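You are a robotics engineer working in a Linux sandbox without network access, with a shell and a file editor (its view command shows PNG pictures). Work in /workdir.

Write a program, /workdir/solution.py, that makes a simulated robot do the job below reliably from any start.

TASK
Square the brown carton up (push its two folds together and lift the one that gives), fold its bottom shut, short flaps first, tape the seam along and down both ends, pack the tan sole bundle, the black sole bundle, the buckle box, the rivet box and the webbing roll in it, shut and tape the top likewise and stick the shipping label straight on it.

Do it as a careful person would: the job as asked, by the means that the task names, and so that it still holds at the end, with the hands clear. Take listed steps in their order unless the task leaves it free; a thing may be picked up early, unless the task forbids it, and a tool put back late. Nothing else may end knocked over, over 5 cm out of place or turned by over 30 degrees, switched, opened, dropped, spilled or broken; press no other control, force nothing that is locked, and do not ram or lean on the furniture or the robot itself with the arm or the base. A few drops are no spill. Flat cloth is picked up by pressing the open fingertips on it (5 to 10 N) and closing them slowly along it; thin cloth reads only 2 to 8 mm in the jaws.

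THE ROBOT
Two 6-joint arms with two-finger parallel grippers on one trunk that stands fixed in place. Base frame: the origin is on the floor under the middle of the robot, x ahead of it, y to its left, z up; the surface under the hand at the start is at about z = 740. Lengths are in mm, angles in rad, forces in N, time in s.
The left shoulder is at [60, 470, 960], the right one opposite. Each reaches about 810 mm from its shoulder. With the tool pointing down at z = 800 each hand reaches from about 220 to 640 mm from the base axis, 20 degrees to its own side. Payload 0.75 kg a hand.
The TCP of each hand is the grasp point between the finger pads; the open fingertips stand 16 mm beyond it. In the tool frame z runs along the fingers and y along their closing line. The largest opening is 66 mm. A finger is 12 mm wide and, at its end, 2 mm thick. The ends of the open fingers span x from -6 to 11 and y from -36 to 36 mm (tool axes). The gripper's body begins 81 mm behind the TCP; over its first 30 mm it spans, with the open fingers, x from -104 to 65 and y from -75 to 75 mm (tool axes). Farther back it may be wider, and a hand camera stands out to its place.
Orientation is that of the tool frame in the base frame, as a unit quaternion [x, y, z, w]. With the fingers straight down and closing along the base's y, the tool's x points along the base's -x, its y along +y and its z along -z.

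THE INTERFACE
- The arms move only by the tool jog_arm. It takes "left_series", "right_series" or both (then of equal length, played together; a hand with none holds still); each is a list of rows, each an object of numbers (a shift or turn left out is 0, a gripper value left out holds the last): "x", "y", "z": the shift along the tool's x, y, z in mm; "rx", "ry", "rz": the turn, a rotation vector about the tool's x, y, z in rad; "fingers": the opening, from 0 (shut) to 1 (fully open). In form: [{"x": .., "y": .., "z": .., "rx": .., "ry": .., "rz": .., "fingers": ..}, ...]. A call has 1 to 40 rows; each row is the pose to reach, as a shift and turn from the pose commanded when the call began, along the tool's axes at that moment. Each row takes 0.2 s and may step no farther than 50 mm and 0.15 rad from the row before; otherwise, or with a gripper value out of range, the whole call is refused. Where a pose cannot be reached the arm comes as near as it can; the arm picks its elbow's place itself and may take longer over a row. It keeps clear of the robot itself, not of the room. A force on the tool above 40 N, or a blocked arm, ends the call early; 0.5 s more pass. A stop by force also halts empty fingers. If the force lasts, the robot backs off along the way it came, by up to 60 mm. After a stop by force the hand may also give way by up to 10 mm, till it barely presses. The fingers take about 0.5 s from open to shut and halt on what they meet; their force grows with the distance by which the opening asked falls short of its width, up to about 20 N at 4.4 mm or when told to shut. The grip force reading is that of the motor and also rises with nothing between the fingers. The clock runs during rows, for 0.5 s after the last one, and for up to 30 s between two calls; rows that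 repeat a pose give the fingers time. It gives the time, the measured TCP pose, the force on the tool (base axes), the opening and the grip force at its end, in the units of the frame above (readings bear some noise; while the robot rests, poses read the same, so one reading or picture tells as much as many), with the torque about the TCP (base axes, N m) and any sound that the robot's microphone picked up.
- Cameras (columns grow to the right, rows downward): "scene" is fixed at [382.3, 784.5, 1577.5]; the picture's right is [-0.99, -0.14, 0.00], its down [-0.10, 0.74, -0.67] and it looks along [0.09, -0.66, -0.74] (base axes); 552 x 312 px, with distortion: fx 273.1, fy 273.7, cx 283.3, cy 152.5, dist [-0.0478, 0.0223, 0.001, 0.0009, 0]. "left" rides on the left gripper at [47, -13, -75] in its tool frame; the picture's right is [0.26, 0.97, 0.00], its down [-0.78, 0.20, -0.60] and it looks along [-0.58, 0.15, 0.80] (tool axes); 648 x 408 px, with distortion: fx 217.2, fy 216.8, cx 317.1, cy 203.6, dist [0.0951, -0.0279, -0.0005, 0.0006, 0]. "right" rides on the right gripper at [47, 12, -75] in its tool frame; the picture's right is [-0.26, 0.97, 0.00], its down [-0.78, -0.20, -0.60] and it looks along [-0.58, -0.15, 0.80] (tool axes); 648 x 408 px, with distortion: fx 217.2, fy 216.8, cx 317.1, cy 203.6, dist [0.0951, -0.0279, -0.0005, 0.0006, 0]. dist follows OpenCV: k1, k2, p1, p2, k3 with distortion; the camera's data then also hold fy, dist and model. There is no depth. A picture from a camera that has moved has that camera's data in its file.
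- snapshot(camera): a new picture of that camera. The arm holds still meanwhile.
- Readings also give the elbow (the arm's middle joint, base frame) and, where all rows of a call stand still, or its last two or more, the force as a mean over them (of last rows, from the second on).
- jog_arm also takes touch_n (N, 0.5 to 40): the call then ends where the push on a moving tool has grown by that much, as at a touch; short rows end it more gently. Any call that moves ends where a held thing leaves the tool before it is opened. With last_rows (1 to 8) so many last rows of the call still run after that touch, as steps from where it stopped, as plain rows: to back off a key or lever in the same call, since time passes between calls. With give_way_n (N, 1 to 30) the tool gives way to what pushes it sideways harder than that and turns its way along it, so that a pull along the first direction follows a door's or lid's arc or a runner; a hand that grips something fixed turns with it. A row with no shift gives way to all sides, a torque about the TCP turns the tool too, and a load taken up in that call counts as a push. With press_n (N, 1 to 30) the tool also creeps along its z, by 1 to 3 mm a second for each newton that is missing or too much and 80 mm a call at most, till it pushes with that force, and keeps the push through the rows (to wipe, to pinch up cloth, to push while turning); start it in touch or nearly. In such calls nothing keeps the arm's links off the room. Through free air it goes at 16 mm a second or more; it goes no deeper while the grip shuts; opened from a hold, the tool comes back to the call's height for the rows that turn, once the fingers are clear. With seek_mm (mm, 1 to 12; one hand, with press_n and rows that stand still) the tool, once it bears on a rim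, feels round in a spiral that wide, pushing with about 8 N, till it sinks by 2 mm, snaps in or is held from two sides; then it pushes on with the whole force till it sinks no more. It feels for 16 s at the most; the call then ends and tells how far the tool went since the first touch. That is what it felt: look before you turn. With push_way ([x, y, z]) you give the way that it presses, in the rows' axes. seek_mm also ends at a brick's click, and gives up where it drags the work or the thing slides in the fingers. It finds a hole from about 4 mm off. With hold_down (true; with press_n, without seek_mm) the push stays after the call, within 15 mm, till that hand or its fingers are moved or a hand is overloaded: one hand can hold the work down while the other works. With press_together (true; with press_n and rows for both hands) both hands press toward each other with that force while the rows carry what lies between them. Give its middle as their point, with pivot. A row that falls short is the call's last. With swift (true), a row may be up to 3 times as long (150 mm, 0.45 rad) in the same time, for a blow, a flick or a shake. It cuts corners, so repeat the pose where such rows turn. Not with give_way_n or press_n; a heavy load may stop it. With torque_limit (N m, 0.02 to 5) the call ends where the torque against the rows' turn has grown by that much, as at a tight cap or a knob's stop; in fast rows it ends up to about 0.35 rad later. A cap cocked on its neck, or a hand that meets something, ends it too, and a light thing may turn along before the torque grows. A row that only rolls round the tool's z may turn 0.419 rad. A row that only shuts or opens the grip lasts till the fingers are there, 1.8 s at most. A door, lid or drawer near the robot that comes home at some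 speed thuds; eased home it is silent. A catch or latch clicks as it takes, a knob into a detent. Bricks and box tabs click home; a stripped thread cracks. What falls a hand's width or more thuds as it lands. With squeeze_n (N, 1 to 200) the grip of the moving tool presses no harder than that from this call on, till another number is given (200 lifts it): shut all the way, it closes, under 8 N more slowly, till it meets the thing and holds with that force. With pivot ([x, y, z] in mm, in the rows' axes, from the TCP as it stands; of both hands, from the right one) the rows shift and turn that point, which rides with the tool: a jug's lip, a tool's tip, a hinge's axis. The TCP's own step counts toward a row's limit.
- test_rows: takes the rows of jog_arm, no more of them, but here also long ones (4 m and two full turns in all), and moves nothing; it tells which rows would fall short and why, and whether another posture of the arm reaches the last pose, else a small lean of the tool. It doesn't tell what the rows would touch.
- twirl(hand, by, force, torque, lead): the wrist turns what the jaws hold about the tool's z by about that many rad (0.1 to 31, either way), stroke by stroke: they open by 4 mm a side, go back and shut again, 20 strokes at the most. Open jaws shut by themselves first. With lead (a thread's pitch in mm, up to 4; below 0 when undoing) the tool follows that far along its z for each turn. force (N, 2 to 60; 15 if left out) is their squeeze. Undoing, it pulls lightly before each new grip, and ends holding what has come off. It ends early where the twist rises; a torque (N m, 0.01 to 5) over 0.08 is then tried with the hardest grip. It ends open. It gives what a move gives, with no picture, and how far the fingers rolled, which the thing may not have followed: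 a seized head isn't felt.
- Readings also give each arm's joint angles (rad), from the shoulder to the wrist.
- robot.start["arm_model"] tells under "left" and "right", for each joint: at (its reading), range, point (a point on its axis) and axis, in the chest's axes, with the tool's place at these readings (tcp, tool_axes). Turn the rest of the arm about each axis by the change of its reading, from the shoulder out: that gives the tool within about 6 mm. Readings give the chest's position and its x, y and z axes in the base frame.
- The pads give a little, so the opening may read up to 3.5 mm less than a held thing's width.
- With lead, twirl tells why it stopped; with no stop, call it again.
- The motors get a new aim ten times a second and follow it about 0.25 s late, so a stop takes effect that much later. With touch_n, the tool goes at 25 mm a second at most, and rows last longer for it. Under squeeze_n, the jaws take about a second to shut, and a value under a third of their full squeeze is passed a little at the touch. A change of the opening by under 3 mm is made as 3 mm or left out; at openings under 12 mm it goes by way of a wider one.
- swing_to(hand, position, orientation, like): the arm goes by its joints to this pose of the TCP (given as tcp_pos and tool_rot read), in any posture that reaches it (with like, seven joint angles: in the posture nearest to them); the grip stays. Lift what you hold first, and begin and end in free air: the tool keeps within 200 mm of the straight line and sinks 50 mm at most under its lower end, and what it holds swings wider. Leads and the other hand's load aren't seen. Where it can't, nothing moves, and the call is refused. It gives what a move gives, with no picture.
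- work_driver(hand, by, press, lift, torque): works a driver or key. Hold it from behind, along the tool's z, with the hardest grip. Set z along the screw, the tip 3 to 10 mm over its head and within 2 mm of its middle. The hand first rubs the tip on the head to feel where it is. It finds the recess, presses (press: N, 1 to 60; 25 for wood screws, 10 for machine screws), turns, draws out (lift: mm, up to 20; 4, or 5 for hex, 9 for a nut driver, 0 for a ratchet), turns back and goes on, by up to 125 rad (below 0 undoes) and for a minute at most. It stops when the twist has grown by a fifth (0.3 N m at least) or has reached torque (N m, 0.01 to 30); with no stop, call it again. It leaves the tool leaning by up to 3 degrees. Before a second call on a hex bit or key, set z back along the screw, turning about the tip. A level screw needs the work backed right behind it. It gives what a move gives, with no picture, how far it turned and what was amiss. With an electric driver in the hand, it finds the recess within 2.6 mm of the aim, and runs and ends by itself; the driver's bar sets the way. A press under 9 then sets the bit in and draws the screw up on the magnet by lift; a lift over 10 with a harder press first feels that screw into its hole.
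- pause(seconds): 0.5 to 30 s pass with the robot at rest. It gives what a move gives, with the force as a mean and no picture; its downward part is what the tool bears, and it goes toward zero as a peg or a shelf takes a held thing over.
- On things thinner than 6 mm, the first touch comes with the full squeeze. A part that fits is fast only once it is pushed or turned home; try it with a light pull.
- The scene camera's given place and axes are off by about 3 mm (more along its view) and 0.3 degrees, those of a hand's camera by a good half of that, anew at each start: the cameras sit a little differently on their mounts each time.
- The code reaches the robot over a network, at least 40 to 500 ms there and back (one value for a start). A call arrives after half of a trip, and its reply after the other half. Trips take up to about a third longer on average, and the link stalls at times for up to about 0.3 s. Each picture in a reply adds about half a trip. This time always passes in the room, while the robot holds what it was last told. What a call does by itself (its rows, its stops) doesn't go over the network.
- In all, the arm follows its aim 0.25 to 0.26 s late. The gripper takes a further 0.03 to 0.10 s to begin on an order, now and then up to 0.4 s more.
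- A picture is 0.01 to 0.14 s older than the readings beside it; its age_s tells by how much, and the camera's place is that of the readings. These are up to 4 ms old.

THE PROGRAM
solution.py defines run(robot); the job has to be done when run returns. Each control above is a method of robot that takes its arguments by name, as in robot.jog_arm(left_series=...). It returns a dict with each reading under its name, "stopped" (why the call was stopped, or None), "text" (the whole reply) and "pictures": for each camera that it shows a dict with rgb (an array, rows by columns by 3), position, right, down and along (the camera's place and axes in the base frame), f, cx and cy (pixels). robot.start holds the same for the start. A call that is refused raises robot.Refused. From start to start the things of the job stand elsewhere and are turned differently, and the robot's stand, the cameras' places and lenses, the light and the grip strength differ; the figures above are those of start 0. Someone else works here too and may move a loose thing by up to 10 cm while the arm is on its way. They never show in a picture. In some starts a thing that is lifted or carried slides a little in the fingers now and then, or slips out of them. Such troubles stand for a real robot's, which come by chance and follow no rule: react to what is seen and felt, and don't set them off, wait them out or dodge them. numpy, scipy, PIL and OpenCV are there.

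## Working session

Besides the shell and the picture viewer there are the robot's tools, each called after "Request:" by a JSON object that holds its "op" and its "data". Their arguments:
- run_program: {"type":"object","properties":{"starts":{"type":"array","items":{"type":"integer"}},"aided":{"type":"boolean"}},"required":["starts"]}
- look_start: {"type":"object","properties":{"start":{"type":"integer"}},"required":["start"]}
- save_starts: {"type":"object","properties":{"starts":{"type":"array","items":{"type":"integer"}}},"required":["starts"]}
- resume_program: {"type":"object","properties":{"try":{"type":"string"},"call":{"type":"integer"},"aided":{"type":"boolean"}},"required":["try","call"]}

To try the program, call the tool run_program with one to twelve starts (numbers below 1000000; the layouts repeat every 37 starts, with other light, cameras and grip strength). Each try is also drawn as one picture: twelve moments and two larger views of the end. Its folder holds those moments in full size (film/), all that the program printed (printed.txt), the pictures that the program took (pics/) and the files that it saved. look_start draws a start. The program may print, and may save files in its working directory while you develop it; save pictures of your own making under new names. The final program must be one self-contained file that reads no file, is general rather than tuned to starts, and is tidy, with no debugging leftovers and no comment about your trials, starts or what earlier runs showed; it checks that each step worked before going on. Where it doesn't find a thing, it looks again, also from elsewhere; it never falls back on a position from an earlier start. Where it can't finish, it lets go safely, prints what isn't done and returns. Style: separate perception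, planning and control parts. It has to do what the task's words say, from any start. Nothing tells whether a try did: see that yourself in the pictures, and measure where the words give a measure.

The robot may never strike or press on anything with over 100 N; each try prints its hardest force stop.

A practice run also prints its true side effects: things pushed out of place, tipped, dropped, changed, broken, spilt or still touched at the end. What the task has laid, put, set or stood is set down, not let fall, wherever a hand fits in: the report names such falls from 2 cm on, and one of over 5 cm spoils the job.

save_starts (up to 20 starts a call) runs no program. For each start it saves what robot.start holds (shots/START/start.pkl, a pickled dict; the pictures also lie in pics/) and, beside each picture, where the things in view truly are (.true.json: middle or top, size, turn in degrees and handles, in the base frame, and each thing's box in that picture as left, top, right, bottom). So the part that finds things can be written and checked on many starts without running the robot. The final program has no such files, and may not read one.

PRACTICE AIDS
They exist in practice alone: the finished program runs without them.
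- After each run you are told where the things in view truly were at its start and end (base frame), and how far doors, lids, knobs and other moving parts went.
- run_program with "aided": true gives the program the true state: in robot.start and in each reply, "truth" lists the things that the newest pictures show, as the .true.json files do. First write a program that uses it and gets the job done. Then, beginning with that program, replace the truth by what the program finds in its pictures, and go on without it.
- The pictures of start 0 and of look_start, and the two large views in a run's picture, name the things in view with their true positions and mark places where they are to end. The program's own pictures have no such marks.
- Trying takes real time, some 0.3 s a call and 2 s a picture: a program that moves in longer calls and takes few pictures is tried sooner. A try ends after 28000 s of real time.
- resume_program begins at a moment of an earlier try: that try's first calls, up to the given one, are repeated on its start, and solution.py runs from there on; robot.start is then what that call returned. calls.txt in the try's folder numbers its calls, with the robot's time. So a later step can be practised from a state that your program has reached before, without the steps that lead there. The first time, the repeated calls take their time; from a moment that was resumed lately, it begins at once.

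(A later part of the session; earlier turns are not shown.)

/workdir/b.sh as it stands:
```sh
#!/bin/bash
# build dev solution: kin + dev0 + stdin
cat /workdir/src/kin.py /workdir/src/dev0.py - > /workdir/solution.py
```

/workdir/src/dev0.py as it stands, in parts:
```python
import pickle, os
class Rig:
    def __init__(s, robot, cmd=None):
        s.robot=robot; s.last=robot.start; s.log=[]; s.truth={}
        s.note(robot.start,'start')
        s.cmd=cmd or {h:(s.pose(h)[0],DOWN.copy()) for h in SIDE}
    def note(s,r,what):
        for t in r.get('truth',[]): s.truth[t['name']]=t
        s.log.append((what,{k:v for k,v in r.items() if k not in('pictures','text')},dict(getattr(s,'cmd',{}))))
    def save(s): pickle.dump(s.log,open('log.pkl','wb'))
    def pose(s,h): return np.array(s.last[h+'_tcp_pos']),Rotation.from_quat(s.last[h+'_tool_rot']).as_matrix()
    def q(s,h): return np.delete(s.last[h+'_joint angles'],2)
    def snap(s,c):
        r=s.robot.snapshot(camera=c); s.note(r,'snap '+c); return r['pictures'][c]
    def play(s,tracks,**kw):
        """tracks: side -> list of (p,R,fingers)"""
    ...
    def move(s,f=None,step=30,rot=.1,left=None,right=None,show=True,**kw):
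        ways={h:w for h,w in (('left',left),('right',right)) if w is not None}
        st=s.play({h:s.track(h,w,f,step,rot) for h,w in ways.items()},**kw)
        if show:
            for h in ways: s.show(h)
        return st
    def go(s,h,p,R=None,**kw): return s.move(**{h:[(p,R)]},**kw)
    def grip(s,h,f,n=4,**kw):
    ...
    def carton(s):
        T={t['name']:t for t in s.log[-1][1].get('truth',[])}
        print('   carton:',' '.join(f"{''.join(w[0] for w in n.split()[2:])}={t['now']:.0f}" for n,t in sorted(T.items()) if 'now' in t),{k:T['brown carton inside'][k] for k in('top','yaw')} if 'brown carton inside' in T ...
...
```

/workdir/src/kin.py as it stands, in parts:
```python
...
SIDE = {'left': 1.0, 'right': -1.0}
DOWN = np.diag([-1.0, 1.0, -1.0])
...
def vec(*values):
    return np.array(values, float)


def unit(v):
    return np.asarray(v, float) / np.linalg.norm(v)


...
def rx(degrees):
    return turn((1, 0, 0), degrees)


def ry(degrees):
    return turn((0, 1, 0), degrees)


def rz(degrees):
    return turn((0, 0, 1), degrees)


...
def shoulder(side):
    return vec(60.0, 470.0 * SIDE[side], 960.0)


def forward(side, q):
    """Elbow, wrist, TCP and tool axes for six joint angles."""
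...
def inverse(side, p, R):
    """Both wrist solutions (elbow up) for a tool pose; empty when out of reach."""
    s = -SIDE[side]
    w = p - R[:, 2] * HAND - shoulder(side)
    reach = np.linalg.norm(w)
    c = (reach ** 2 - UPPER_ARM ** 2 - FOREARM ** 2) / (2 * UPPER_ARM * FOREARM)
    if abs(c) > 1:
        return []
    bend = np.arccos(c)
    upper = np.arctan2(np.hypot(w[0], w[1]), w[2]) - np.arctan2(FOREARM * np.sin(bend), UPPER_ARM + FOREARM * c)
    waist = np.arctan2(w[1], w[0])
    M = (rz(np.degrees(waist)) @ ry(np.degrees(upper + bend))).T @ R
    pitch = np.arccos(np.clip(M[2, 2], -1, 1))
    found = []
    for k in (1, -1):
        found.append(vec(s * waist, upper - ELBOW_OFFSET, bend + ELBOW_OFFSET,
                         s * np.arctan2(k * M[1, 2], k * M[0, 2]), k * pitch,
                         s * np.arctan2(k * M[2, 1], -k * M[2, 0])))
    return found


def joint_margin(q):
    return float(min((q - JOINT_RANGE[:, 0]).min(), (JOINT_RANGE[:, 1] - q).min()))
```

View /workdir/v/a.png

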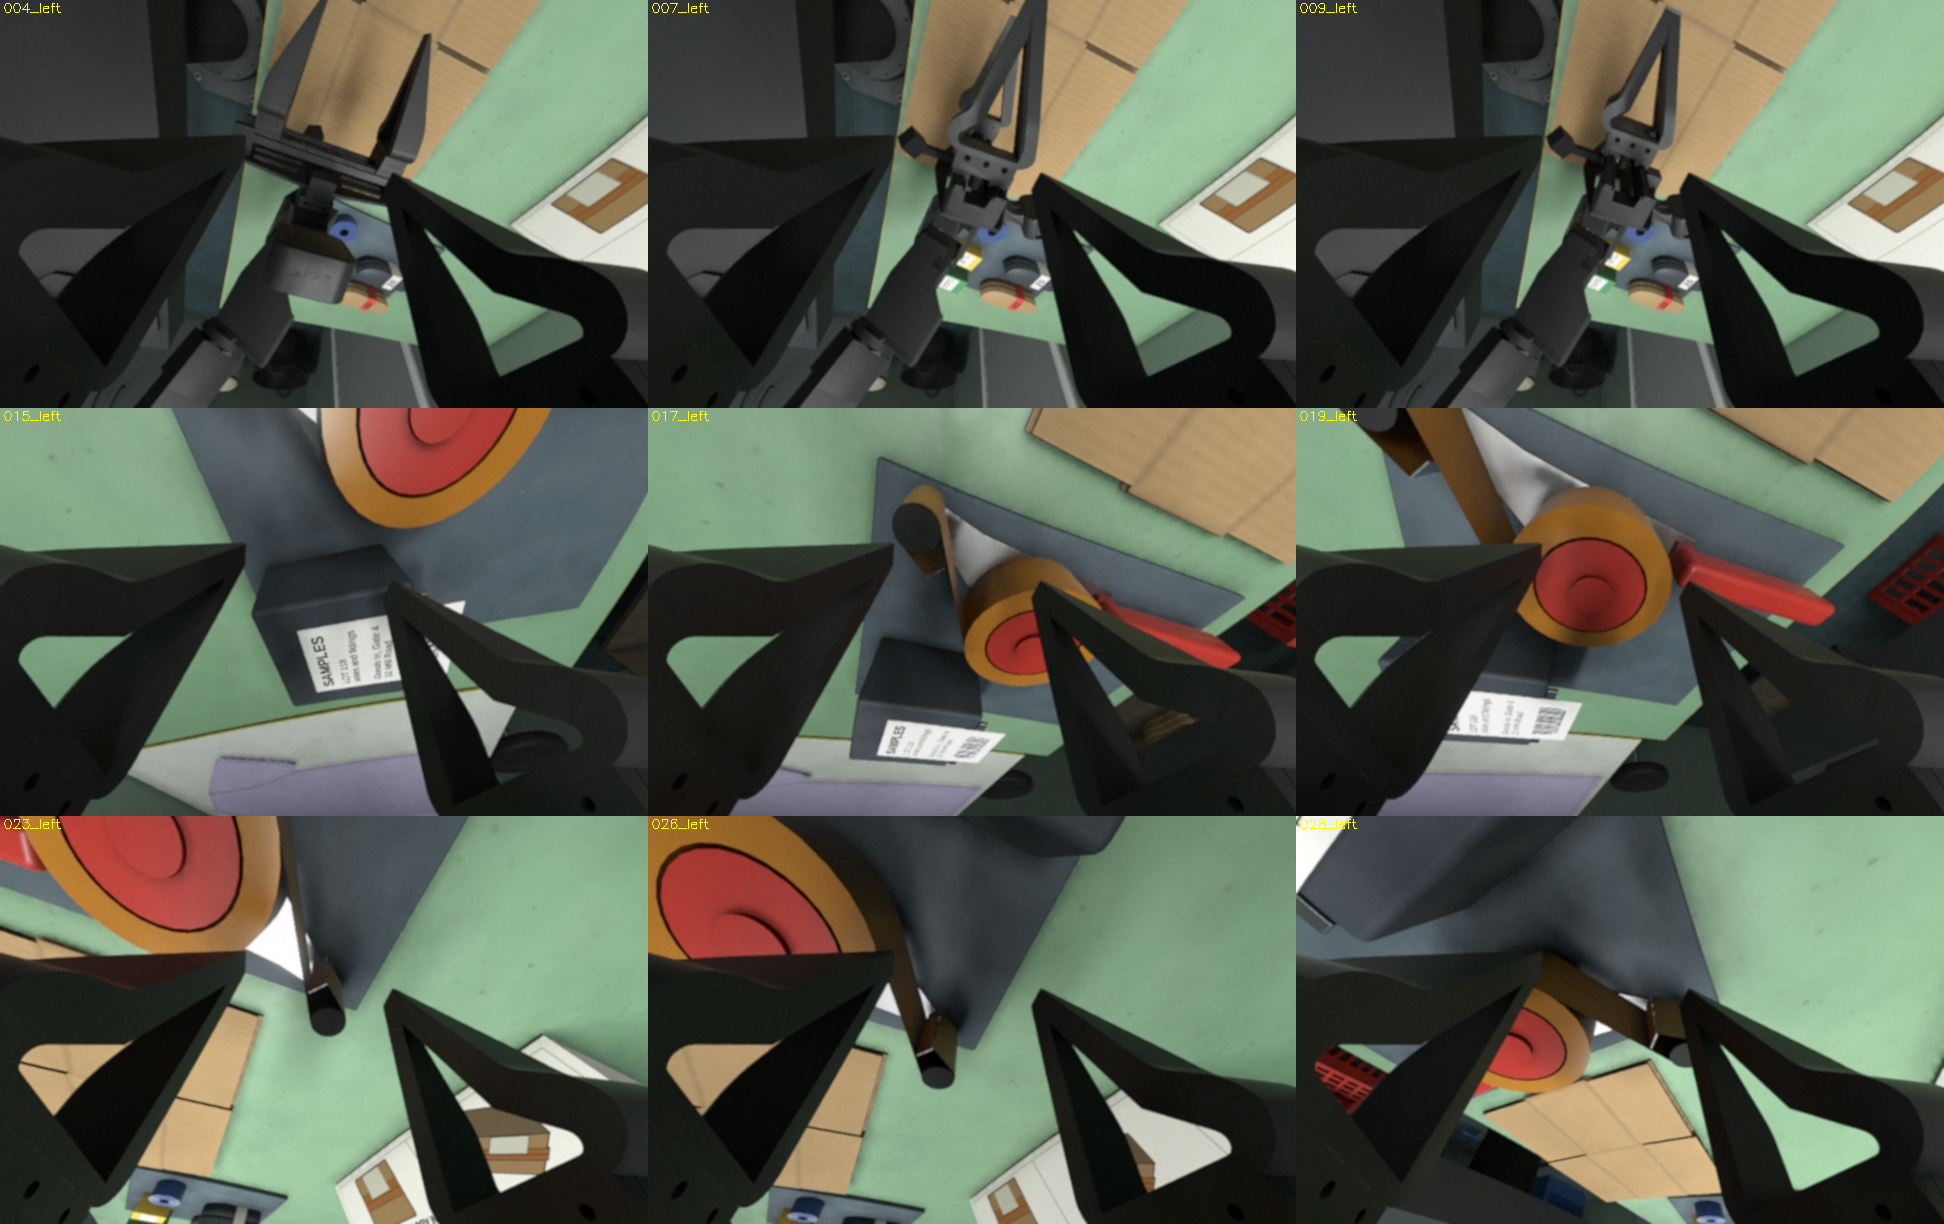

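```bash
cd /workdir; sed -i 's/    if abs(c) > 1:/    if abs(c) > 1 or reach > 597:/' src/kin.py; python3 - <<'E'
s=open('src/dev0.py').read()
s=s.replace('''        s.cmd=cmd or {h:(s.pose(h)[0],DOWN.copy()) for h in SIDE}
''','''        s.cmd=cmd or {h:(s.pose(h)[0],DOWN.copy()) for h in SIDE}
        s.bias={h:np.zeros(3) for h in SIDE}
        if RESUME:
            L=pickle.load(open(f'/workdir/runs/{RESUME[0]}/log.pkl','rb'))[:RESUME[1]+1]
            s.log=L; s.cmd=dict(L[-1][2]); s.bias=dict(L[-1][3])
            for e in L:
                for t in e[1].get('truth',[]): s.truth[t['name']]=t
''')
s=s.replace("dict(getattr(s,'cmd',{}))))","dict(getattr(s,'cmd',{})),dict(getattr(s,'bias',{}))))")
s=s.replace('import pickle, os','import pickle, os\nRESUME=None')
s=s.replace('''    def go(s''','''    def tips(s,left=None,right=None,**kw):
        w={h:[(np.array(p,float)-16*R[:,2]+s.bias[h],R) for p,R in way] for h,way in (('left',left),('right',right)) if way is not None}
        kw.setdefault('show',False); st=s.move(**w,**kw)
        for h in w:
            p,R=s.pose(h); t=p+16*R[:,2]; way=left if h=='left' else right
            print(f"{len(s.log)-1:3d} {h[0]} tip{t.round().astype(int)} err{(t-way[-1][0]).round().astype(int)} F{np.round(s.last[h+'_wrist_force']).astype(int)} w{s.last[h+'_grip_width']:.0f}",end=' |')
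        print(); return st
    def settle(s,left=None,right=None,n=2,**kw):
        for i in range(n):
            for h,w in (('left',left),('right',right)):
                if w is not None:
                    p,R=s.pose(h); s.bias[h]=s.bias[h]+np.array(w[0])-(p+16*R[:,2])
            s.tips(left=left and [left],right=right and [right],**kw)
    def go(s''')
open('src/dev0.py','w').write(s)
E
./b.sh <<'E'
def main(g):
    def L(t): return rx(-t)@rz(-90)@DOWN
    def Rr(t): return rx(t)@rz(90)@DOWN
    print(L(20).round(2),Rr(20).round(2))
    x=440; yl=210; yr=-170
    g.tips(left=[((x,yl+15,900),L(10))],right=[((x,yr-15,900),Rr(10))])
    g.tips(left=[((x,yl+15,770),L(10))],right=[((x,yr-15,770),Rr(10))])
    g.settle(left=((x,yl+15,770),L(10)),right=((x,yr-15,770),Rr(10)))
    g.snap('left'); g.snap('right')
    for z in (750,740,734):
        g.tips(left=[((x,yl+15,z),L(10))],right=[((x,yr-15,z),Rr(10))],step=8)
    for d in (8,0,-6):
        g.tips(left=[((x,yl+6+d,738),L(10))],right=[((x,yr-6-d,738),Rr(10))],step=4); g.carton()
    g.snap('left'); g.snap('right')
    for a in (5,10,20,30,45,60,75,90):
        c,s=np.cos(np.radians(a)),np.sin(np.radians(a))
        y1=yl-120*(1-c); y2=y1-220-160*c
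        g.tips(left=[((x,y1,738),L(min(45,10+max(0,a-30))))],right=[((x,y2,736+160*s),Rr(10))],step=6,rot=.05); g.carton()
        if a in(10,45,90): g.snap('right'); g.snap('scene')
    g.tips(right=[((x,y2-30,960),Rr(10))],step=10); g.carton()
    g.snap('scene'); g.carton()
E
python3 mock.py 1 2>&1 | tail -3
```

```text
 29 r tip[ 440 -160  960] err[0 0 0] F[0 0 0] w66 |
   carton: bbf=0 btf=0 bw=178 fbf=0 lbf=0 ltf=0 lw=2 rbf=-0 {'top': [395.0, 100.0, 823.0], 'yaw': -90.0}
   carton: bbf=0 btf=0 bw=178 fbf=0 lbf=0 ltf=0 lw=2 rbf=-0 {'top': [395.0, 100.0, 823.0], 'yaw': -90.0}
```

Request:
{"op": "run_program", "data": {"starts": [1], "aided": true}}

```text
start 1: the program ran to its end; ended at 33 s after 30 calls; force stops 0; side effects: carton goods was pushed out of place; carton left is still touched; picture: runs/007_start1/film.png
truly, at the start (base frame, mm): tan sole bundle middle [405.0, -250.0, 768.0], turned -87.0 degrees; brown carton inside top [395.0, 100.0, 823.0], turned -90.0 degrees; black sole bundle middle [405.0, -340.0, 768.0], turned -87.0 degrees; buckle box middle [560.0, -242.0, 767.0], turned -94.0 degrees; rivet box middle [560.0, -320.0, 765.0], turned -94.0 degrees; webbing roll middle [545.0, -403.0, 761.0], turned -90.0 degrees; shipping label middle [525.0, 460.0, 824.0], turned -90.0 degrees; brown carton right bottom flap middle [353.0, -90.0, 745.0], turned to -0.0 degrees (shut 90.0, open 0.0); brown carton back bottom flap middle [349.0, -60.0, 751.0], turned to 0.0 degrees (shut 90.0, open 0.0); brown carton back wall middle [440.0, -60.0, 751.0], turned to 178.0 degrees (shut 90.0, open 0.0); sample board middle [470.0, -325.0, 744.0], turned -90.0 degrees; brown carton left bottom flap middle [353.0,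 130.0, 748.0], turned to 0.0 degrees (shut 90.0, open 0.0); brown carton front bottom flap middle [349.0, 100.0, 742.0], turned to 0.0 degrees (shut 90.0, open 0.0); brown carton back top flap middle [531.0, -60.0, 751.0], turned to 0.0 degrees (shut 90.0, open 0.0); brown carton left wall middle [440.0, 130.0, 748.0], turned to 2.0 degrees (shut 90.0, open 0.0); brown carton left top flap middle [527.0, 130.0, 748.0], turned to 0.0 degrees (shut 90.0, open 0.0)
truly, at the end (base frame, mm): brown carton middle [451.0, 13.0, 742.0], turned -90.0 degrees; tan sole bundle middle [410.0, -300.0, 768.0], turned -87.0 degrees; brown carton inside top [407.0, 13.0, 823.0], turned -90.0 degrees; black sole bundle middle [410.0, -390.0, 768.0], turned -88.0 degrees; buckle box middle [564.0, -291.0, 767.0], turned -93.0 degrees; rivet box middle [565.0, -369.0, 765.0], turned -93.0 degrees; webbing roll middle [551.0, -452.0, 761.0], turned -89.0 degrees; shipping label middle [525.0, 460.0, 824.0], turned -90.0 degrees; brown carton left wall middle [451.0, 43.0, 748.0], turned to 2.0 degrees (shut 90.0, open 0.0); brown carton left top flap middle [539.0, 43.0, 748.0], turned to 0.0 degrees (shut 90.0, open 0.0); brown carton front top flap middle [543.0, 13.0, 742.0], turned to 0.0 degrees (shut 90.0, open 0.0); brown carton left bottom flap middle [364.0, 42.0, 748.0], turned to 0.0 degrees (shut 90.0, open 0.0); brown carton front bottom flap middle [360.0, 12.0, 742.0], turned to 0.0 degrees (shut 90.0, open 0.0); red tape gun middle [453.0, 311.0, 778.0], turned 0.0 degrees; brown carton back wall middle [452.0, -147.0, 751.0], turned to 178.0 degrees (shut 90.0, open 0.0); brown carton back bottom flap middle [361.0, -148.0, 751.0], turned to 0.0 degrees (shut 90.0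, open 0.0)
truly, parts that move: brown carton right bottom flap turns from 90 (shut) to 0 (open) degrees: -0 at the start, -0 to -0 on the way, -0 at the end; brown carton back bottom flap turns from 90 (shut) to 0 (open) degrees: 0 at the start, 0 to 0 on the way, 0 at the end; brown carton back wall turns from 90 (shut) to 0 (open) degrees: 178 at the start, 178 to 178 on the way, 178 at the end; brown carton left bottom flap turns from 90 (shut) to 0 (open) degrees: 0 at the start, 0 to 0 on the way, 0 at the end; brown carton front bottom flap turns from 90 (shut) to 0 (open) degrees: 0 at the start, 0 to 0 on the way, 0 at the end; brown carton back top flap turns from 90 (shut) to 0 (open) degrees: 0 at the start, 0 to 0 on the way, 0 at the end; brown carton left wall turns from 90 (shut) to 0 (open) degrees: 2 at the start, 2 to 2 on the way, 2 at the end; brown carton left top flap turns from 90 (shut) to 0 (open) degrees: 0 at the start, 0 to 0 on the way, 0 at the end
n: bw=178 lbf=0 ltf=0 lw=2 rbf=-0 rtf=-0 rw=2 {'top': [395.0, 100.0, 823.0], 'yaw': -90.0}
 11 l tip[441 226 743] err[ 1 10  5] F[-11   8  17] w64 | 11 r tip[ 441 -186  741] err[  1 -10   3] F[-10  -9  14] w65 |
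   carton: bw=178 lbf=0 ltf=0 lw=2 rbf=-0 rtf=-0 rw=2 {'top': [395.0, 100.0, 823.0], 'yaw': -90.0}
 12 l tip[442 225 743] err[ 2 15  5] F[-14  12  20] w64 | 12 r tip[ 441 -185  741] err[  1 -15   3] F[-13 -13  18] w64 |
   carton: bw=178 lbf=0 ltf=0 lw=2 rbf=-0 rtf=-0 rw=2 {'top': [395.0, 100.0, 823.0], 'yaw': -90.0}
 15 l tip[441 225 743] err[ 1 16  5] F[-14  14  21] w64 | 15 r tip[ 436 -177  742] err[-4 -7 -8] F[-3 -2  1] w66 |
   carton: bbf=0 bw=178 lbf=0 ltf=0 lw=2 rtf=-0 rw=2 {'top': [395.0, 100.0, 823.0], 'yaw': -90.0}
 16 l tip[442 225 743] err[ 2 17  5] F[-16  14  24] w64 | 16 r tip[ 432 -178  746] err[ -8  -9 -18] F[ 0  1 -2] w66 |
   carton: bbf=0 bw=178 lbf=0 ltf=0 lw=2 rtf=-0 rw=2 {'top': [395.0, 100.0, 823.0], 'yaw': -90.0}
 19 l tip[442 225 743] err[ 2 22  5] F[-18  15  24] w64 | 19 r tip[ 435 -177  774] err[ -5 -10 -17] F[ 0 -1 -3] w66 |
   carton: bw=178 lbf=0 ltf=0 lw=2 rbf=-0 rtf=-0 rw=2 {'top': [395.0, 100.0, 823.0], 'yaw': -90.0}
 20 l tip[447 220 743] err[ 7 26  5] F[-14  16  21] w64 | 20 r tip[ 435 -174  798] err[ -5  -9 -18] F[-1 -1 -2] w66 |
   carton: bw=178 lbf=0 ltf=0 lw=2 rbf=-0 rtf=-0 rw=2 {'top': [395.0, 100.0, 823.0], 'yaw': -90.0}
 21 l tip[460 196 745] err[20 21  7] F[-1 11 15] w66 | 21 r tip[ 436 -167  831] err[ -4  -9 -18] F[ 0 -1 -2] w66 |
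   carton: bw=178 lbf=0 ltf=0 lw=2 rbf=-0 rtf=-0 rw=2 {'top': [394.0, 79.0, 823.0], 'yaw': -88.0}
 24 l tip[465 176 747] err[25 26  9] F[-4 16 18] w65 | 24 r tip[ 437 -158  856] err[ -3  -8 -18] F[-1  0 -2] w66 |
   carton: bbf=0 bw=178 lbf=0 ltf=0 lw=2 rbf=-0 rw=2 {'top': [396.0, 62.0, 824.0], 'yaw': -89.0}
 25 l tip[474 160 748] err[34 38 10] F[-10  23  24] w66 | 25 r tip[ 438 -148  873] err[ -2  -8 -18] F[ 0 -1 -2] w66 |
   carton: bbf=0 bw=178 lbf=0 ltf=0 lw=2 rbf=-0 rw=2 {'top': [403.0, 47.0, 824.0], 'yaw': -90.0}
 26 l tip[480 132 748] err[40 42 10] F[-5 22 21] w66 | 26 r tip[ 438 -137  885] err[ -2  -7 -11] F[-2 -2  0] w66 |
   carton: bbf=0 bw=178 fbf=0 lbf=0 ltf=0 lw=2 rw=2 {'top': [408.0, 19.0, 824.0], 'yaw': -90.0}
 29 r tip[ 436 -162  941] err[ -4  -2 -19] F[ 0  0 -3] w66 |
   carton: bbf=0 bw=178 fbf=0 ftf=0 lbf=0 ltf=0 lw=2 {'top': [407.0, 13.0, 823.0], 'yaw': -90.0}
   carton: bbf=0 bw=178 fbf=0 ftf=0 lbf=0 ltf=0 lw=2 {'top': [407.0, 13.0, 823.0], 'yaw': -90.0}
```

```bash
cd /workdir; ./b.sh <<'E'
def main(g):
    rng=np.random.default_rng(int(g.last['left_tcp_pos'][0]))
    def ok(h,q):
        e,w,p,R=forward(h,q); s=SIDE[h]
        if joint_margin(q)<.1 or q[4]<.35 or np.linalg.norm(w-shoulder(h))>580 or np.linalg.norm(w-shoulder(h))<260: return False
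        if not(300<p[0]<600 and 150<s*p[1]<560 and 920<p[2]<1150 and w[2]>930 and s*w[1]>150 and w[0]>200 and R[2,2]<.1): return False
        return True
    for k in range(90):
        tr={}
        for h in SIDE:
            q0=min(inverse(h,*g.cmd[h]),key=lambda a:np.abs(a-g.q(h)).sum())
            sc=[.5,.1,.02,.02,.01][k%5]
            for it in range(2000):
                d=rng.normal(size=6)*sc*np.array([.6,.6,.8,1.5,1.2,1.5])
                if ok(h,q0+d) and np.linalg.norm(forward(h,q0+d)[2]-g.cmd[h][0])<300: break
                if it%50==49: sc*=1.3
            n=int(max(np.abs(d).sum()/.12,np.abs(d[:3]).sum()/.06)+1)
            tr[h]=[(*forward(h,q0+d*i/n)[2:],None) for i in range(1,n+1)]
        try: g.play(tr)
        except RuntimeError as e: print(e)
        if k%10==0: g.snap('left'); g.snap('right')
E
python3 mock.py 1 2>&1 | tail -3
```

```text
(no output)
```

Request:
{"op": "run_program", "data": {"starts": [1,2]}}

```text
start 1: the program ran to its end; ended at 175 s after 108 calls; force stops 0; side effects: none; picture: runs/008_start1/film.png
truly, at the start (base frame, mm): tan sole bundle middle [405.0, -250.0, 768.0], turned -87.0 degrees; brown carton inside top [395.0, 100.0, 823.0], turned -90.0 degrees; black sole bundle middle [405.0, -340.0, 768.0], turned -87.0 degrees; buckle box middle [560.0, -242.0, 767.0], turned -94.0 degrees; rivet box middle [560.0, -320.0, 765.0], turned -94.0 degrees; webbing roll middle [545.0, -403.0, 761.0], turned -90.0 degrees; shipping label middle [525.0, 460.0, 824.0], turned -90.0 degrees; brown carton right bottom flap middle [353.0, -90.0, 745.0], turned to -0.0 degrees (shut 90.0, open 0.0); brown carton back bottom flap middle [349.0, -60.0, 751.0], turned to 0.0 degrees (shut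 90.0, open 0.0); brown carton back wall middle [440.0, -60.0, 751.0], turned to 178.0 degrees (shut 90.0, open 0.0); sample board middle [470.0, -325.0, 744.0], turned -90.0 degrees; brown carton left bottom flap middle [353.0, 130.0, 748.0], turned to 0.0 degrees (shut 90.0, open 0.0); brown carton front bottom flap middle [349.0, 100.0, 742.0], turned to 0.0 degrees (shut 90.0, open 0.0); brown carton back top flap middle [531.0, -60.0, 751.0], turned to 0.0 degrees (shut 90.0, open 0.0); brown carton left wall middle [440.0, 130.0, 748.0], turned to 2.0 degrees (shut 90.0, open 0.0); brown carton left top flap middle [527.0, 130.0, 748.0], turned to 0.0 degrees (shut 90.0, open 0.0)
truly, at the end (base frame, mm): tan sole bundle middle [405.0, -250.0, 768.0], turned -87.0 degrees; brown carton inside top [395.0, 100.0, 823.0], turned -90.0 degrees; black sole bundle middle [405.0, -340.0, 768.0], turned -87.0 degrees; buckle box middle [560.0, -242.0, 767.0], turned -94.0 degrees; webbing roll middle [545.0, -403.0, 761.0], turned -90.0 degrees; shipping label middle [525.0, 460.0, 824.0], turned -90.0 degrees; sample board middle [470.0, -325.0, 744.0], turned -90.0 degrees; red tape gun middle [453.0, 311.0, 778.0], turned 0.0 degrees; brown carton right bottom flap middle [353.0, -90.0, 745.0], turned to -0.0 degrees (shut 90.0, open 0.0); brown carton back bottom flap middle [349.0, -60.0, 751.0], turned to 0.0 degrees (shut 90.0, open 0.0); brown carton back wall middle [440.0, -60.0, 751.0], turned to 178.0 degrees (shut 90.0, open 0.0); label feeder middle [551.0, 460.0, 786.0], turned -90.0 degrees; brown carton back top flap middle [531.0, -60.0, 751.0], turned to 0.0 degrees (shut 90.0, open 0.0); tape and label board middle [460.0, 385.0, 744.0], turned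 -90.0 degrees; brown carton left top flap middle [527.0, 130.0, 748.0], turned to 0.0 degrees (shut 90.0, open 0.0); brown carton left wall middle [440.0, 130.0, 748.0], turned to 2.0 degrees (shut 90.0, open 0.0)
truly, parts that move: brown carton right bottom flap turns from 90 (shut) to 0 (open) degrees: -0 at the start, -0 to -0 on the way, -0 at the end; brown carton back bottom flap turns from 90 (shut) to 0 (open) degrees: 0 at the start, 0 to 0 on the way, 0 at the end; brown carton back wall turns from 90 (shut) to 0 (open) degrees: 178 at the start, 178 to 178 on the way, 178 at the end; brown carton left bottom flap turns from 90 (shut) to 0 (open) degrees: 0 at the start, 0 to 0 on the way, 0 at the end; brown carton front bottom flap turns from 90 (shut) to 0 (open) degrees: 0 at the start, 0 to 0 on the way, 0 at the end; brown carton back top flap turns from 90 (shut) to 0 (open) degrees: 0 at the start, 0 to 0 on the way, 0 at the end; brown carton left wall turns from 90 (shut) to 0 (open) degrees: 2 at the start, 2 to 2 on the way, 2 at the end; brown carton left top flap turns from 90 (shut) to 0 (open) degrees: 0 at the start, 0 to 0 on the way, 0 at the end

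start 2: the program ran to its end; ended at 168 s after 108 calls; force stops 0; side effects: none; picture: runs/008_start2/film.png
truly, at the start (base frame, mm): tan sole bundle middle [402.0, -246.0, 768.0], turned -85.0 degrees; brown carton inside top [388.0, 87.0, 823.0], turned -83.0 degrees; black sole bundle middle [405.0, -335.0, 768.0], turned -85.0 degrees; buckle box middle [556.0, -232.0, 767.0], turned -92.0 degrees; rivet box middle [559.0, -310.0, 765.0], turned -92.0 degrees; webbing roll middle [547.0, -394.0, 761.0], turned -88.0 degrees; shipping label middle [519.0, 455.0, 824.0], turned -94.0 degrees; brown carton left bottom flap middle [342.0, 112.0, 748.0], turned to 0.0 degrees (shut 90.0, open 0.0); brown carton front bottom flap middle [342.0, 81.0, 742.0], turned to 0.0 degrees (shut 90.0, open 0.0); brown carton left wall middle [429.0, 123.0, 748.0], turned to 2.0 degrees (shut 90.0, open 0.0); brown carton back bottom flap middle [362.0, -77.0, 751.0], turned to 0.0 degrees (shut 90.0, open 0.0); brown carton left top flap middle [516.0, 134.0, 748.0], turned to 0.0 degrees (shut 90.0, open 0.0); brown carton front top flap middle [523.0, 104.0, 742.0], turned to 0.0 degrees (shut 90.0, open 0.0); brown carton back wall middle [453.0, -66.0, 751.0], turned to 178.0 degrees (shut 90.0, open 0.0); red tape gun middle [438.0, 310.0, 778.0], turned -4.0 degrees; sample board middle [469.0, -318.0, 744.0], turned -88.0 degrees
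truly, at the end (base frame, mm): brown carton middle [433.0, 93.0, 742.0], turned -83.0 degrees; tan sole bundle middle [402.0, -246.0, 768.0], turned -85.0 degrees; brown carton inside top [388.0, 87.0, 823.0], turned -83.0 degrees; black sole bundle middle [405.0, -335.0, 768.0], turned -85.0 degrees; buckle box middle [556.0, -232.0, 767.0], turned -92.0 degrees; rivet box middle [559.0, -310.0, 765.0], turned -92.0 degrees; webbing roll middle [547.0, -394.0, 761.0], turned -88.0 degrees; shipping label middle [519.0, 455.0, 824.0], turned -94.0 degrees; label feeder middle [545.0, 453.0, 786.0], turned -94.0 degrees; red tape gun middle [438.0, 310.0, 778.0], turned -4.0 degrees; tape and label board middle [449.0, 384.0, 744.0], turned -94.0 degrees; sample board middle [469.0, -318.0, 744.0], turned -88.0 degrees; brown carton left top flap middle [516.0, 134.0, 748.0], turned to 0.0 degrees (shut 90.0, open 0.0); brown carton left wall middle [429.0, 123.0, 748.0], turned to 2.0 degrees (shut 90.0, open 0.0); brown carton left bottom flap middle [342.0, 112.0, 748.0], turned to 0.0 degrees (shut 90.0, open 0.0); brown carton front bottom flap middle [342.0, 81.0, 742.0], turned to 0.0 degrees (shut 90.0, open 0.0)
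truly, parts that move: brown carton left bottom flap turns from 90 (shut) to 0 (open) degrees: 0 at the start, 0 to 0 on the way, 0 at the end; brown carton front bottom flap turns from 90 (shut) to 0 (open) degrees: 0 at the start, 0 to 0 on the way, 0 at the end; brown carton left wall turns from 90 (shut) to 0 (open) degrees: 2 at the start, 2 to 2 on the way, 2 at the end; brown carton back bottom flap turns from 90 (shut) to 0 (open) degrees: 0 at the start, 0 to 0 on the way, 0 at the end; brown carton left top flap turns from 90 (shut) to 0 (open) degrees: 0 at the start, 0 to 0 on the way, 0 at the end; brown carton front top flap turns from 90 (shut) to 0 (open) degrees: 0 at the start, 0 to 0 on the way, 0 at the end; brown carton back wall turns from 90 (shut) to 0 (open) degrees: 178 at the start, 178 to 178 on the way, 178 at the end; brown carton right bottom flap turns from 90 (shut) to 0 (open) degrees: -0 at the start, -0 to -0 on the way, -0 at the end
```

```bash
cd /workdir; cat > plot.py <<'E'
import cv2,numpy as np
COL=[(200,0,0),(0,0,220),(0,150,0),(0,140,220),(160,0,160),(120,120,0),(0,0,0),(128,128,128)]
def panel(series,title='',W=300,H=220,line=False,equal=False):
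    im=np.full((H,W,3),255,np.uint8)
    X=np.concatenate([np.asarray(s[0],float) for s in series]);Y=np.concatenate([np.asarray(s[1],float) for s in series])
    x0,x1,y0,y1=X.min(),X.max(),Y.min(),Y.max()
    if x1==x0:x1+=1
    if y1==y0:y1+=1
    if equal:
        k=max((x1-x0)/(W-20),(y1-y0)/(H-40)); x1=x0+k*(W-20); y1=y0+k*(H-40)
    f=lambda x,y:(int(10+(x-x0)/(x1-x0)*(W-20)),int(H-15-(y-y0)/(y1-y0)*(H-40)))
    if y0<0<y1: cv2.line(im,f(x0,0),f(x1,0),(200,200,200))
    if x0<0<x1: cv2.line(im,f(0,y0),f(0,y1),(200,200,200))
    for k,(x,y) in enumerate(series):
        P=[f(a,b) for a,b in zip(x,y)]
        for p in P: cv2.circle(im,p,2,COL[k%8],-1)
        if line: cv2.polylines(im,[np.array(P)],False,COL[k%8])
    cv2.putText(im,f'{title} y[{y0:.3g},{y1:.3g}]',(2,12),0,.4,(0,0,0));cv2.putText(im,f'x[{x0:.3g},{x1:.3g}]',(2,H-3),0,.4,(0,0,0))
    cv2.rectangle(im,(0,0),(W-1,H-1),(0,0,0))
    return im
def grid(ims,cols,out):
    while len(ims)%cols: ims.append(np.zeros_like(ims[0]))
    cv2.imwrite(out,np.vstack([np.hstack(ims[i:i+cols]) for i in range(0,len(ims),cols)]))
E
cat > an1.py <<'E'
exec(open('src/kin.py').read())
import pickle
from plot import *
ims=[]
for run in ('008_start1','008_start2'):
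  L=[e for e in pickle.load(open(f'runs/{run}/log.pkl','rb')) if e[0]=='jog']
  for h in SIDE:
    Q=np.array([np.delete(e[1][h+'_joint angles'],2) for e in L])
    C=np.array([min(inverse(h,*e[2][h]),key=lambda a:np.abs(a-q).sum()) for e,q in zip(L,Q)])
    E=Q-C; D=np.diff(C,axis=0,prepend=C[:1])
    for j in range(6):
        x=np.sign(D[:,j])*np.sqrt(np.abs(D[:,j]))
        ims.append(panel([(x[1:],E[1:,j])],f'{h} {j}'))
grid(ims,6,'v/a.png')
E
python3 an1.py
```

```text
(no output)
```

View /workdir/v/a.png

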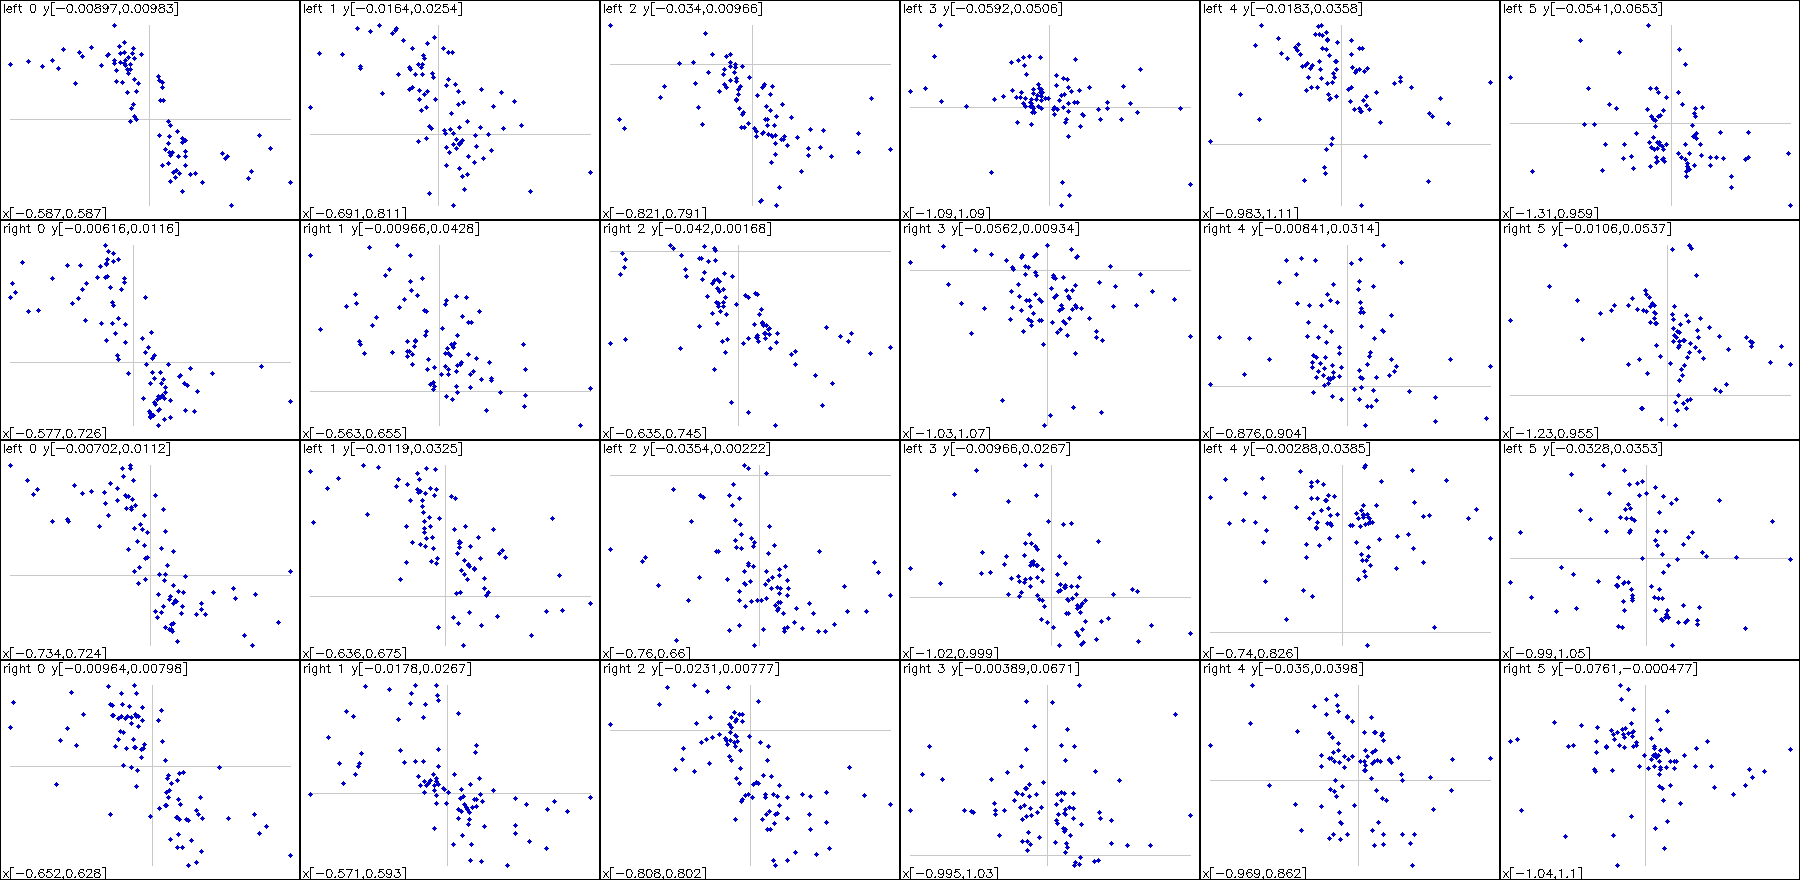

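```bash
cd /workdir; cat > an2.py <<'E'
exec(open('src/kin.py').read())
import pickle
from plot import *
from scipy.optimize import least_squares
np.set_printoptions(precision=4,suppress=True,linewidth=170)
def axes(h,q):
    s=-SIDE[h]; d=np.degrees(q); B=rz(s*d[0]); F=B@ry(d[1]+d[2]); W=F@rz(s*d[3]); R=W@ry(d[4])
    return np.array([s*B[:,2],B[:,1],B[:,1],s*F[:,2],W[:,1],s*R[:,2]])
def feats(h,q):
    e,w,p,R=forward(h,q); A=axes(h,q); g=vec(0,0,-1)
    V=np.array([unit(e-shoulder(h)),unit(w-e),R[:,2],R[:,0]])
    T=A@np.cross(V,g).T
    T[2:,0]=0;T[3:,1]=0
    return T
def play(C,b):
    y=C[0];out=[]
    for c in C:
        y=np.clip(y,c-b,c+b); out.append(y-c)
    return np.array(out)
if __name__=='__main__':
 ims=[]
 for run in ('008_start1','008_start2'):
  L=[e for e in pickle.load(open(f'runs/{run}/log.pkl','rb')) if not e[0].startswith('snap')]
  for h in SIDE:
    Q=np.array([np.delete(e[1][h+'_joint angles'],2) for e in L])
    F=np.array([feats(h,q) for q in Q])
    def cmds(x):
        p=L[0][2][h][0]+x[:3]*100 if L[0][2] else np.array(L[0][1][h+'_tcp_pos'])+x[:3]*100
        R=DOWN@Rotation.from_rotvec(x[3:6]).as_matrix(); pv,Rv=np.array(L[0][1][h+'_tcp_pos']),DOWN
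        C=[]
        for e,q in zip(L,Q):
            if e[2]:
                pn,Rn=e[2][h]; p=p+R@Rv.T@(pn-pv); R=R@Rv.T@Rn; pv,Rv=pn,Rn
            C.append(min(inverse(h,p,R),key=lambda a:np.abs(a-q).sum()))
        return np.array(C)
    def res(x,full=False):
        C=cmds(x); E=Q-C-play(C,np.abs(x[6:12])); out=[];K=[]
        for j in range(6):
            A=np.c_[F[:,j]] if j else np.zeros((len(E),4))
            k=np.linalg.lstsq(A,E[:,j],rcond=1e-6)[0]; out.append(E[:,j]-A@k);K.append(k)
        return (np.array(out),np.array(K),C) if full else np.concatenate(out)
    r=least_squares(res,np.r_[np.zeros(6),np.ones(6)*.006],diff_step=None,x_scale=.01,max_nfev=15)
    out,K,C=res(r.x,True)
    print(run,h,'off',r.x[:3]*100,r.x[3:6],'band',r.x[6:],'rms',out.std(1));print(K[1:])
    D=np.diff(C,axis=0,prepend=C[:1]);P=play(C,np.abs(r.x[6:12]))
    for j in range(6):
        x=np.sign(D[:,j])*np.sqrt(np.abs(D[:,j]))
        ims.append(panel([(x[1:],(out[j]+P[:,j])[1:]),(x[1:],P[1:,j])],f'{h} {j}'))
 grid(ims,6,'v/a.png')
E
time python3 an2.py
```

```text
008_start1 left off [-0.3245 -0.091   8.478 ] [ 0.0011 -0.0005  0.0047] band [0.0052 0.0104 0.0078 0.003  0.0026 0.0057] rms [0.0016 0.002  0.0028 0.0032 0.0026 0.0038]
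[[ 0.0169  0.0097  0.0027  0.0005]
 [ 0.      0.0099  0.0022  0.0007]
 [ 0.     -0.      0.0083 -0.0024]
 [ 0.      0.      0.005  -0.0009]
 [ 0.      0.      0.      0.0002]]
008_start1 right off [0.9622 1.0659 8.2411] [-0.0049 -0.0028 -0.0051] band [0.0052 0.0101 0.0088 0.0031 0.0021 0.0055] rms [0.0014 0.003  0.0024 0.0028 0.0028 0.003 ]
[[ 0.0166  0.0112  0.0021 -0.    ]
 [ 0.      0.0092  0.0027  0.0003]
 [ 0.     -0.      0.012   0.0004]
 [ 0.     -0.      0.0063 -0.0023]
 [ 0.      0.     -0.     -0.0007]]
008_start2 left off [ 1.5229 -1.2537  9.9478] [ 0.0017 -0.0052  0.0028] band [0.0054 0.0107 0.0069 0.0032 0.002  0.0047] rms [0.0021 0.0024 0.0038 0.0023 0.0033 0.0033]
[[ 0.0182  0.0055  0.0031 -0.0025]
 [ 0.      0.0154  0.0009  0.0045]
 [ 0.      0.      0.0103 -0.0016]
 [ 0.      0.      0.0067 -0.0035]
 [ 0.      0.      0.     -0.0013]]
008_start2 right off [0.2986 0.4932 7.5752] [-0.001   0.0021 -0.0048] band [0.0045 0.0088 0.0079 0.0033 0.0023 0.0046] rms [0.002  0.0031 0.0026 0.0046 0.0029 0.0052]
[[ 0.0127  0.0113  0.0022 -0.0017]
 [ 0.      0.0094  0.0006  0.0008]
 [ 0.      0.      0.0062  0.0004]
 [ 0.     -0.      0.0026  0.0002]
 [ 0.      0.     -0.      0.0003]]
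real	0m2.464s
user	0m2.555s
sys	0m0.060s
```

View /workdir/v/a.png

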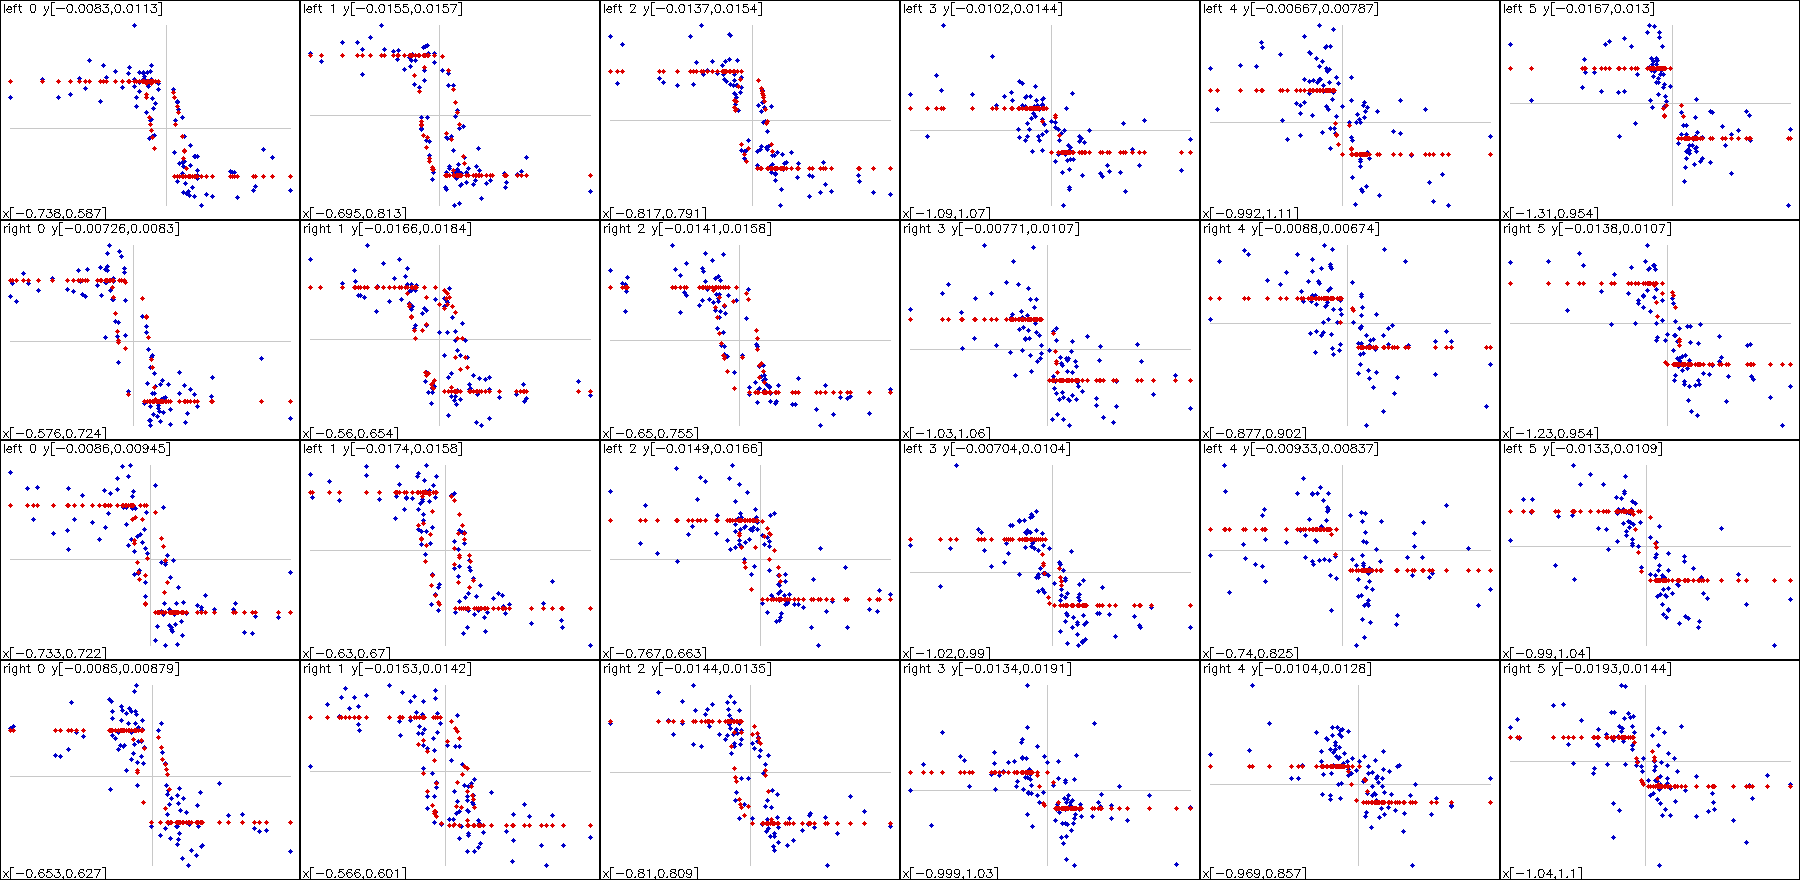

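```bash
cd /workdir; cat > an3.py <<'E'
from an2 import *
def jac(h,q):
    e,w,p,R=forward(h,q); A=axes(h,q); O=np.array([shoulder(h),shoulder(h),e,w,w,w])
    return np.c_[np.cross(A,p-O)/1000,A]   # rows: joints
if __name__=='__main__':
 ims=[]
 for run in ('008_start1','008_start2'):
  L=[e for e in pickle.load(open(f'runs/{run}/log.pkl','rb')) if not e[0].startswith('snap')]
  for h in SIDE:
    Q=np.array([np.delete(e[1][h+'_joint angles'],2) for e in L])
    F=np.array([feats(h,q) for q in Q])
    tau=np.array([jac(h,q)@np.r_[e[1][h+'_wrist_force'],e[1][h+'_wrist_torque']] for q,e in zip(Q,L)])
    def cmds(x):
        p=np.array(L[0][1][h+'_tcp_pos'])+x[:3]*100
        R=DOWN@Rotation.from_rotvec(x[3:6]).as_matrix(); pv,Rv=np.array(L[0][1][h+'_tcp_pos']),DOWN
        C=[]
        for e,q in zip(L,Q):
            if e[2]:
                pn,Rn=e[2][h]; p=p+R@Rv.T@(pn-pv); R=R@Rv.T@Rn; pv,Rv=pn,Rn
            C.append(min(inverse(h,p,R),key=lambda a:np.abs(a-q).sum()))
        return np.array(C)
    def res(x,full=False):
        C=cmds(x); E=Q-C; out=[];K=[]
        for j in range(6):
            A=np.c_[F[:,j]*(j>0),tau[:,j]]
            k=np.linalg.lstsq(A,E[:,j],rcond=1e-6)[0]; out.append(E[:,j]-A@k);K.append(k)
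        return (np.array(out),np.array(K),C) if full else np.concatenate(out)
    r=least_squares(res,np.zeros(6),x_scale=.01,max_nfev=15)
    out,K,C=res(r.x,True)
    print(run,h,'off',r.x[:3]*100,r.x[3:6],'rms',out.std(1));print(K)
    D=np.diff(C,axis=0,prepend=C[:1])
    for j in range(6):
        x=np.sign(D[:,j])*np.sqrt(np.abs(D[:,j]))
        ims.append(panel([(x[1:],tau[1:,j])],f'{h} {j}'))
 grid(ims[:12],6,'v/a.png')
E
python3 an3.py
```

```text
008_start1 left off [-0.1991 -0.4415  9.6319] [ 0.0027 -0.0038  0.0055] rms [0.0048 0.0073 0.0038 0.0041 0.0035 0.0046]
[[ 0.      0.      0.      0.      0.003 ]
 [ 0.0074  0.0113  0.0009 -0.0003  0.0104]
 [ 0.      0.0127  0.001   0.0001  0.0076]
 [ 0.      0.      0.01   -0.0036  0.0022]
 [ 0.      0.      0.0061 -0.0006  0.0005]
 [ 0.     -0.      0.     -0.0003  0.0885]]
008_start1 right off [1.1327 0.7526 7.1901] [-0.0029 -0.0019 -0.0047] rms [0.0049 0.0053 0.004  0.0042 0.0034 0.0038]
[[ 0.      0.      0.      0.      0.0011]
 [ 0.0016  0.0154  0.0003  0.004   0.012 ]
 [ 0.      0.0087  0.0056  0.0033  0.0098]
 [ 0.      0.      0.0107 -0.001   0.0001]
 [ 0.      0.      0.0035 -0.0035 -0.0003]
 [ 0.     -0.     -0.     -0.0008  0.0785]]
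008_start2 left off [ 1.7314 -1.492   8.9892] [ 0.002  -0.0028  0.0016] rms [0.0051 0.0074 0.0048 0.0037 0.0035 0.0043]
[[ 0.      0.      0.      0.      0.0028]
 [ 0.0015  0.0087 -0.0038 -0.0026  0.0103]
 [ 0.      0.0123  0.0018  0.0024  0.0058]
 [ 0.      0.      0.0094 -0.0002  0.0048]
 [ 0.      0.      0.0056 -0.0052  0.0014]
 [ 0.      0.     -0.     -0.0028  0.0779]]
008_start2 right off [0.459  0.7877 8.4717] [-0.0027  0.0002 -0.0049] rms [0.0046 0.0055 0.0034 0.0055 0.0036 0.0062]
[[ 0.      0.      0.      0.      0.0016]
 [ 0.0151  0.0081  0.0018 -0.001   0.0102]
 [ 0.      0.0098  0.0017  0.0007  0.0079]
 [ 0.     -0.      0.0049  0.0006  0.0022]
 [ 0.     -0.      0.0026  0.0009  0.0017]
 [ 0.      0.      0.     -0.0001  0.0574]]
```

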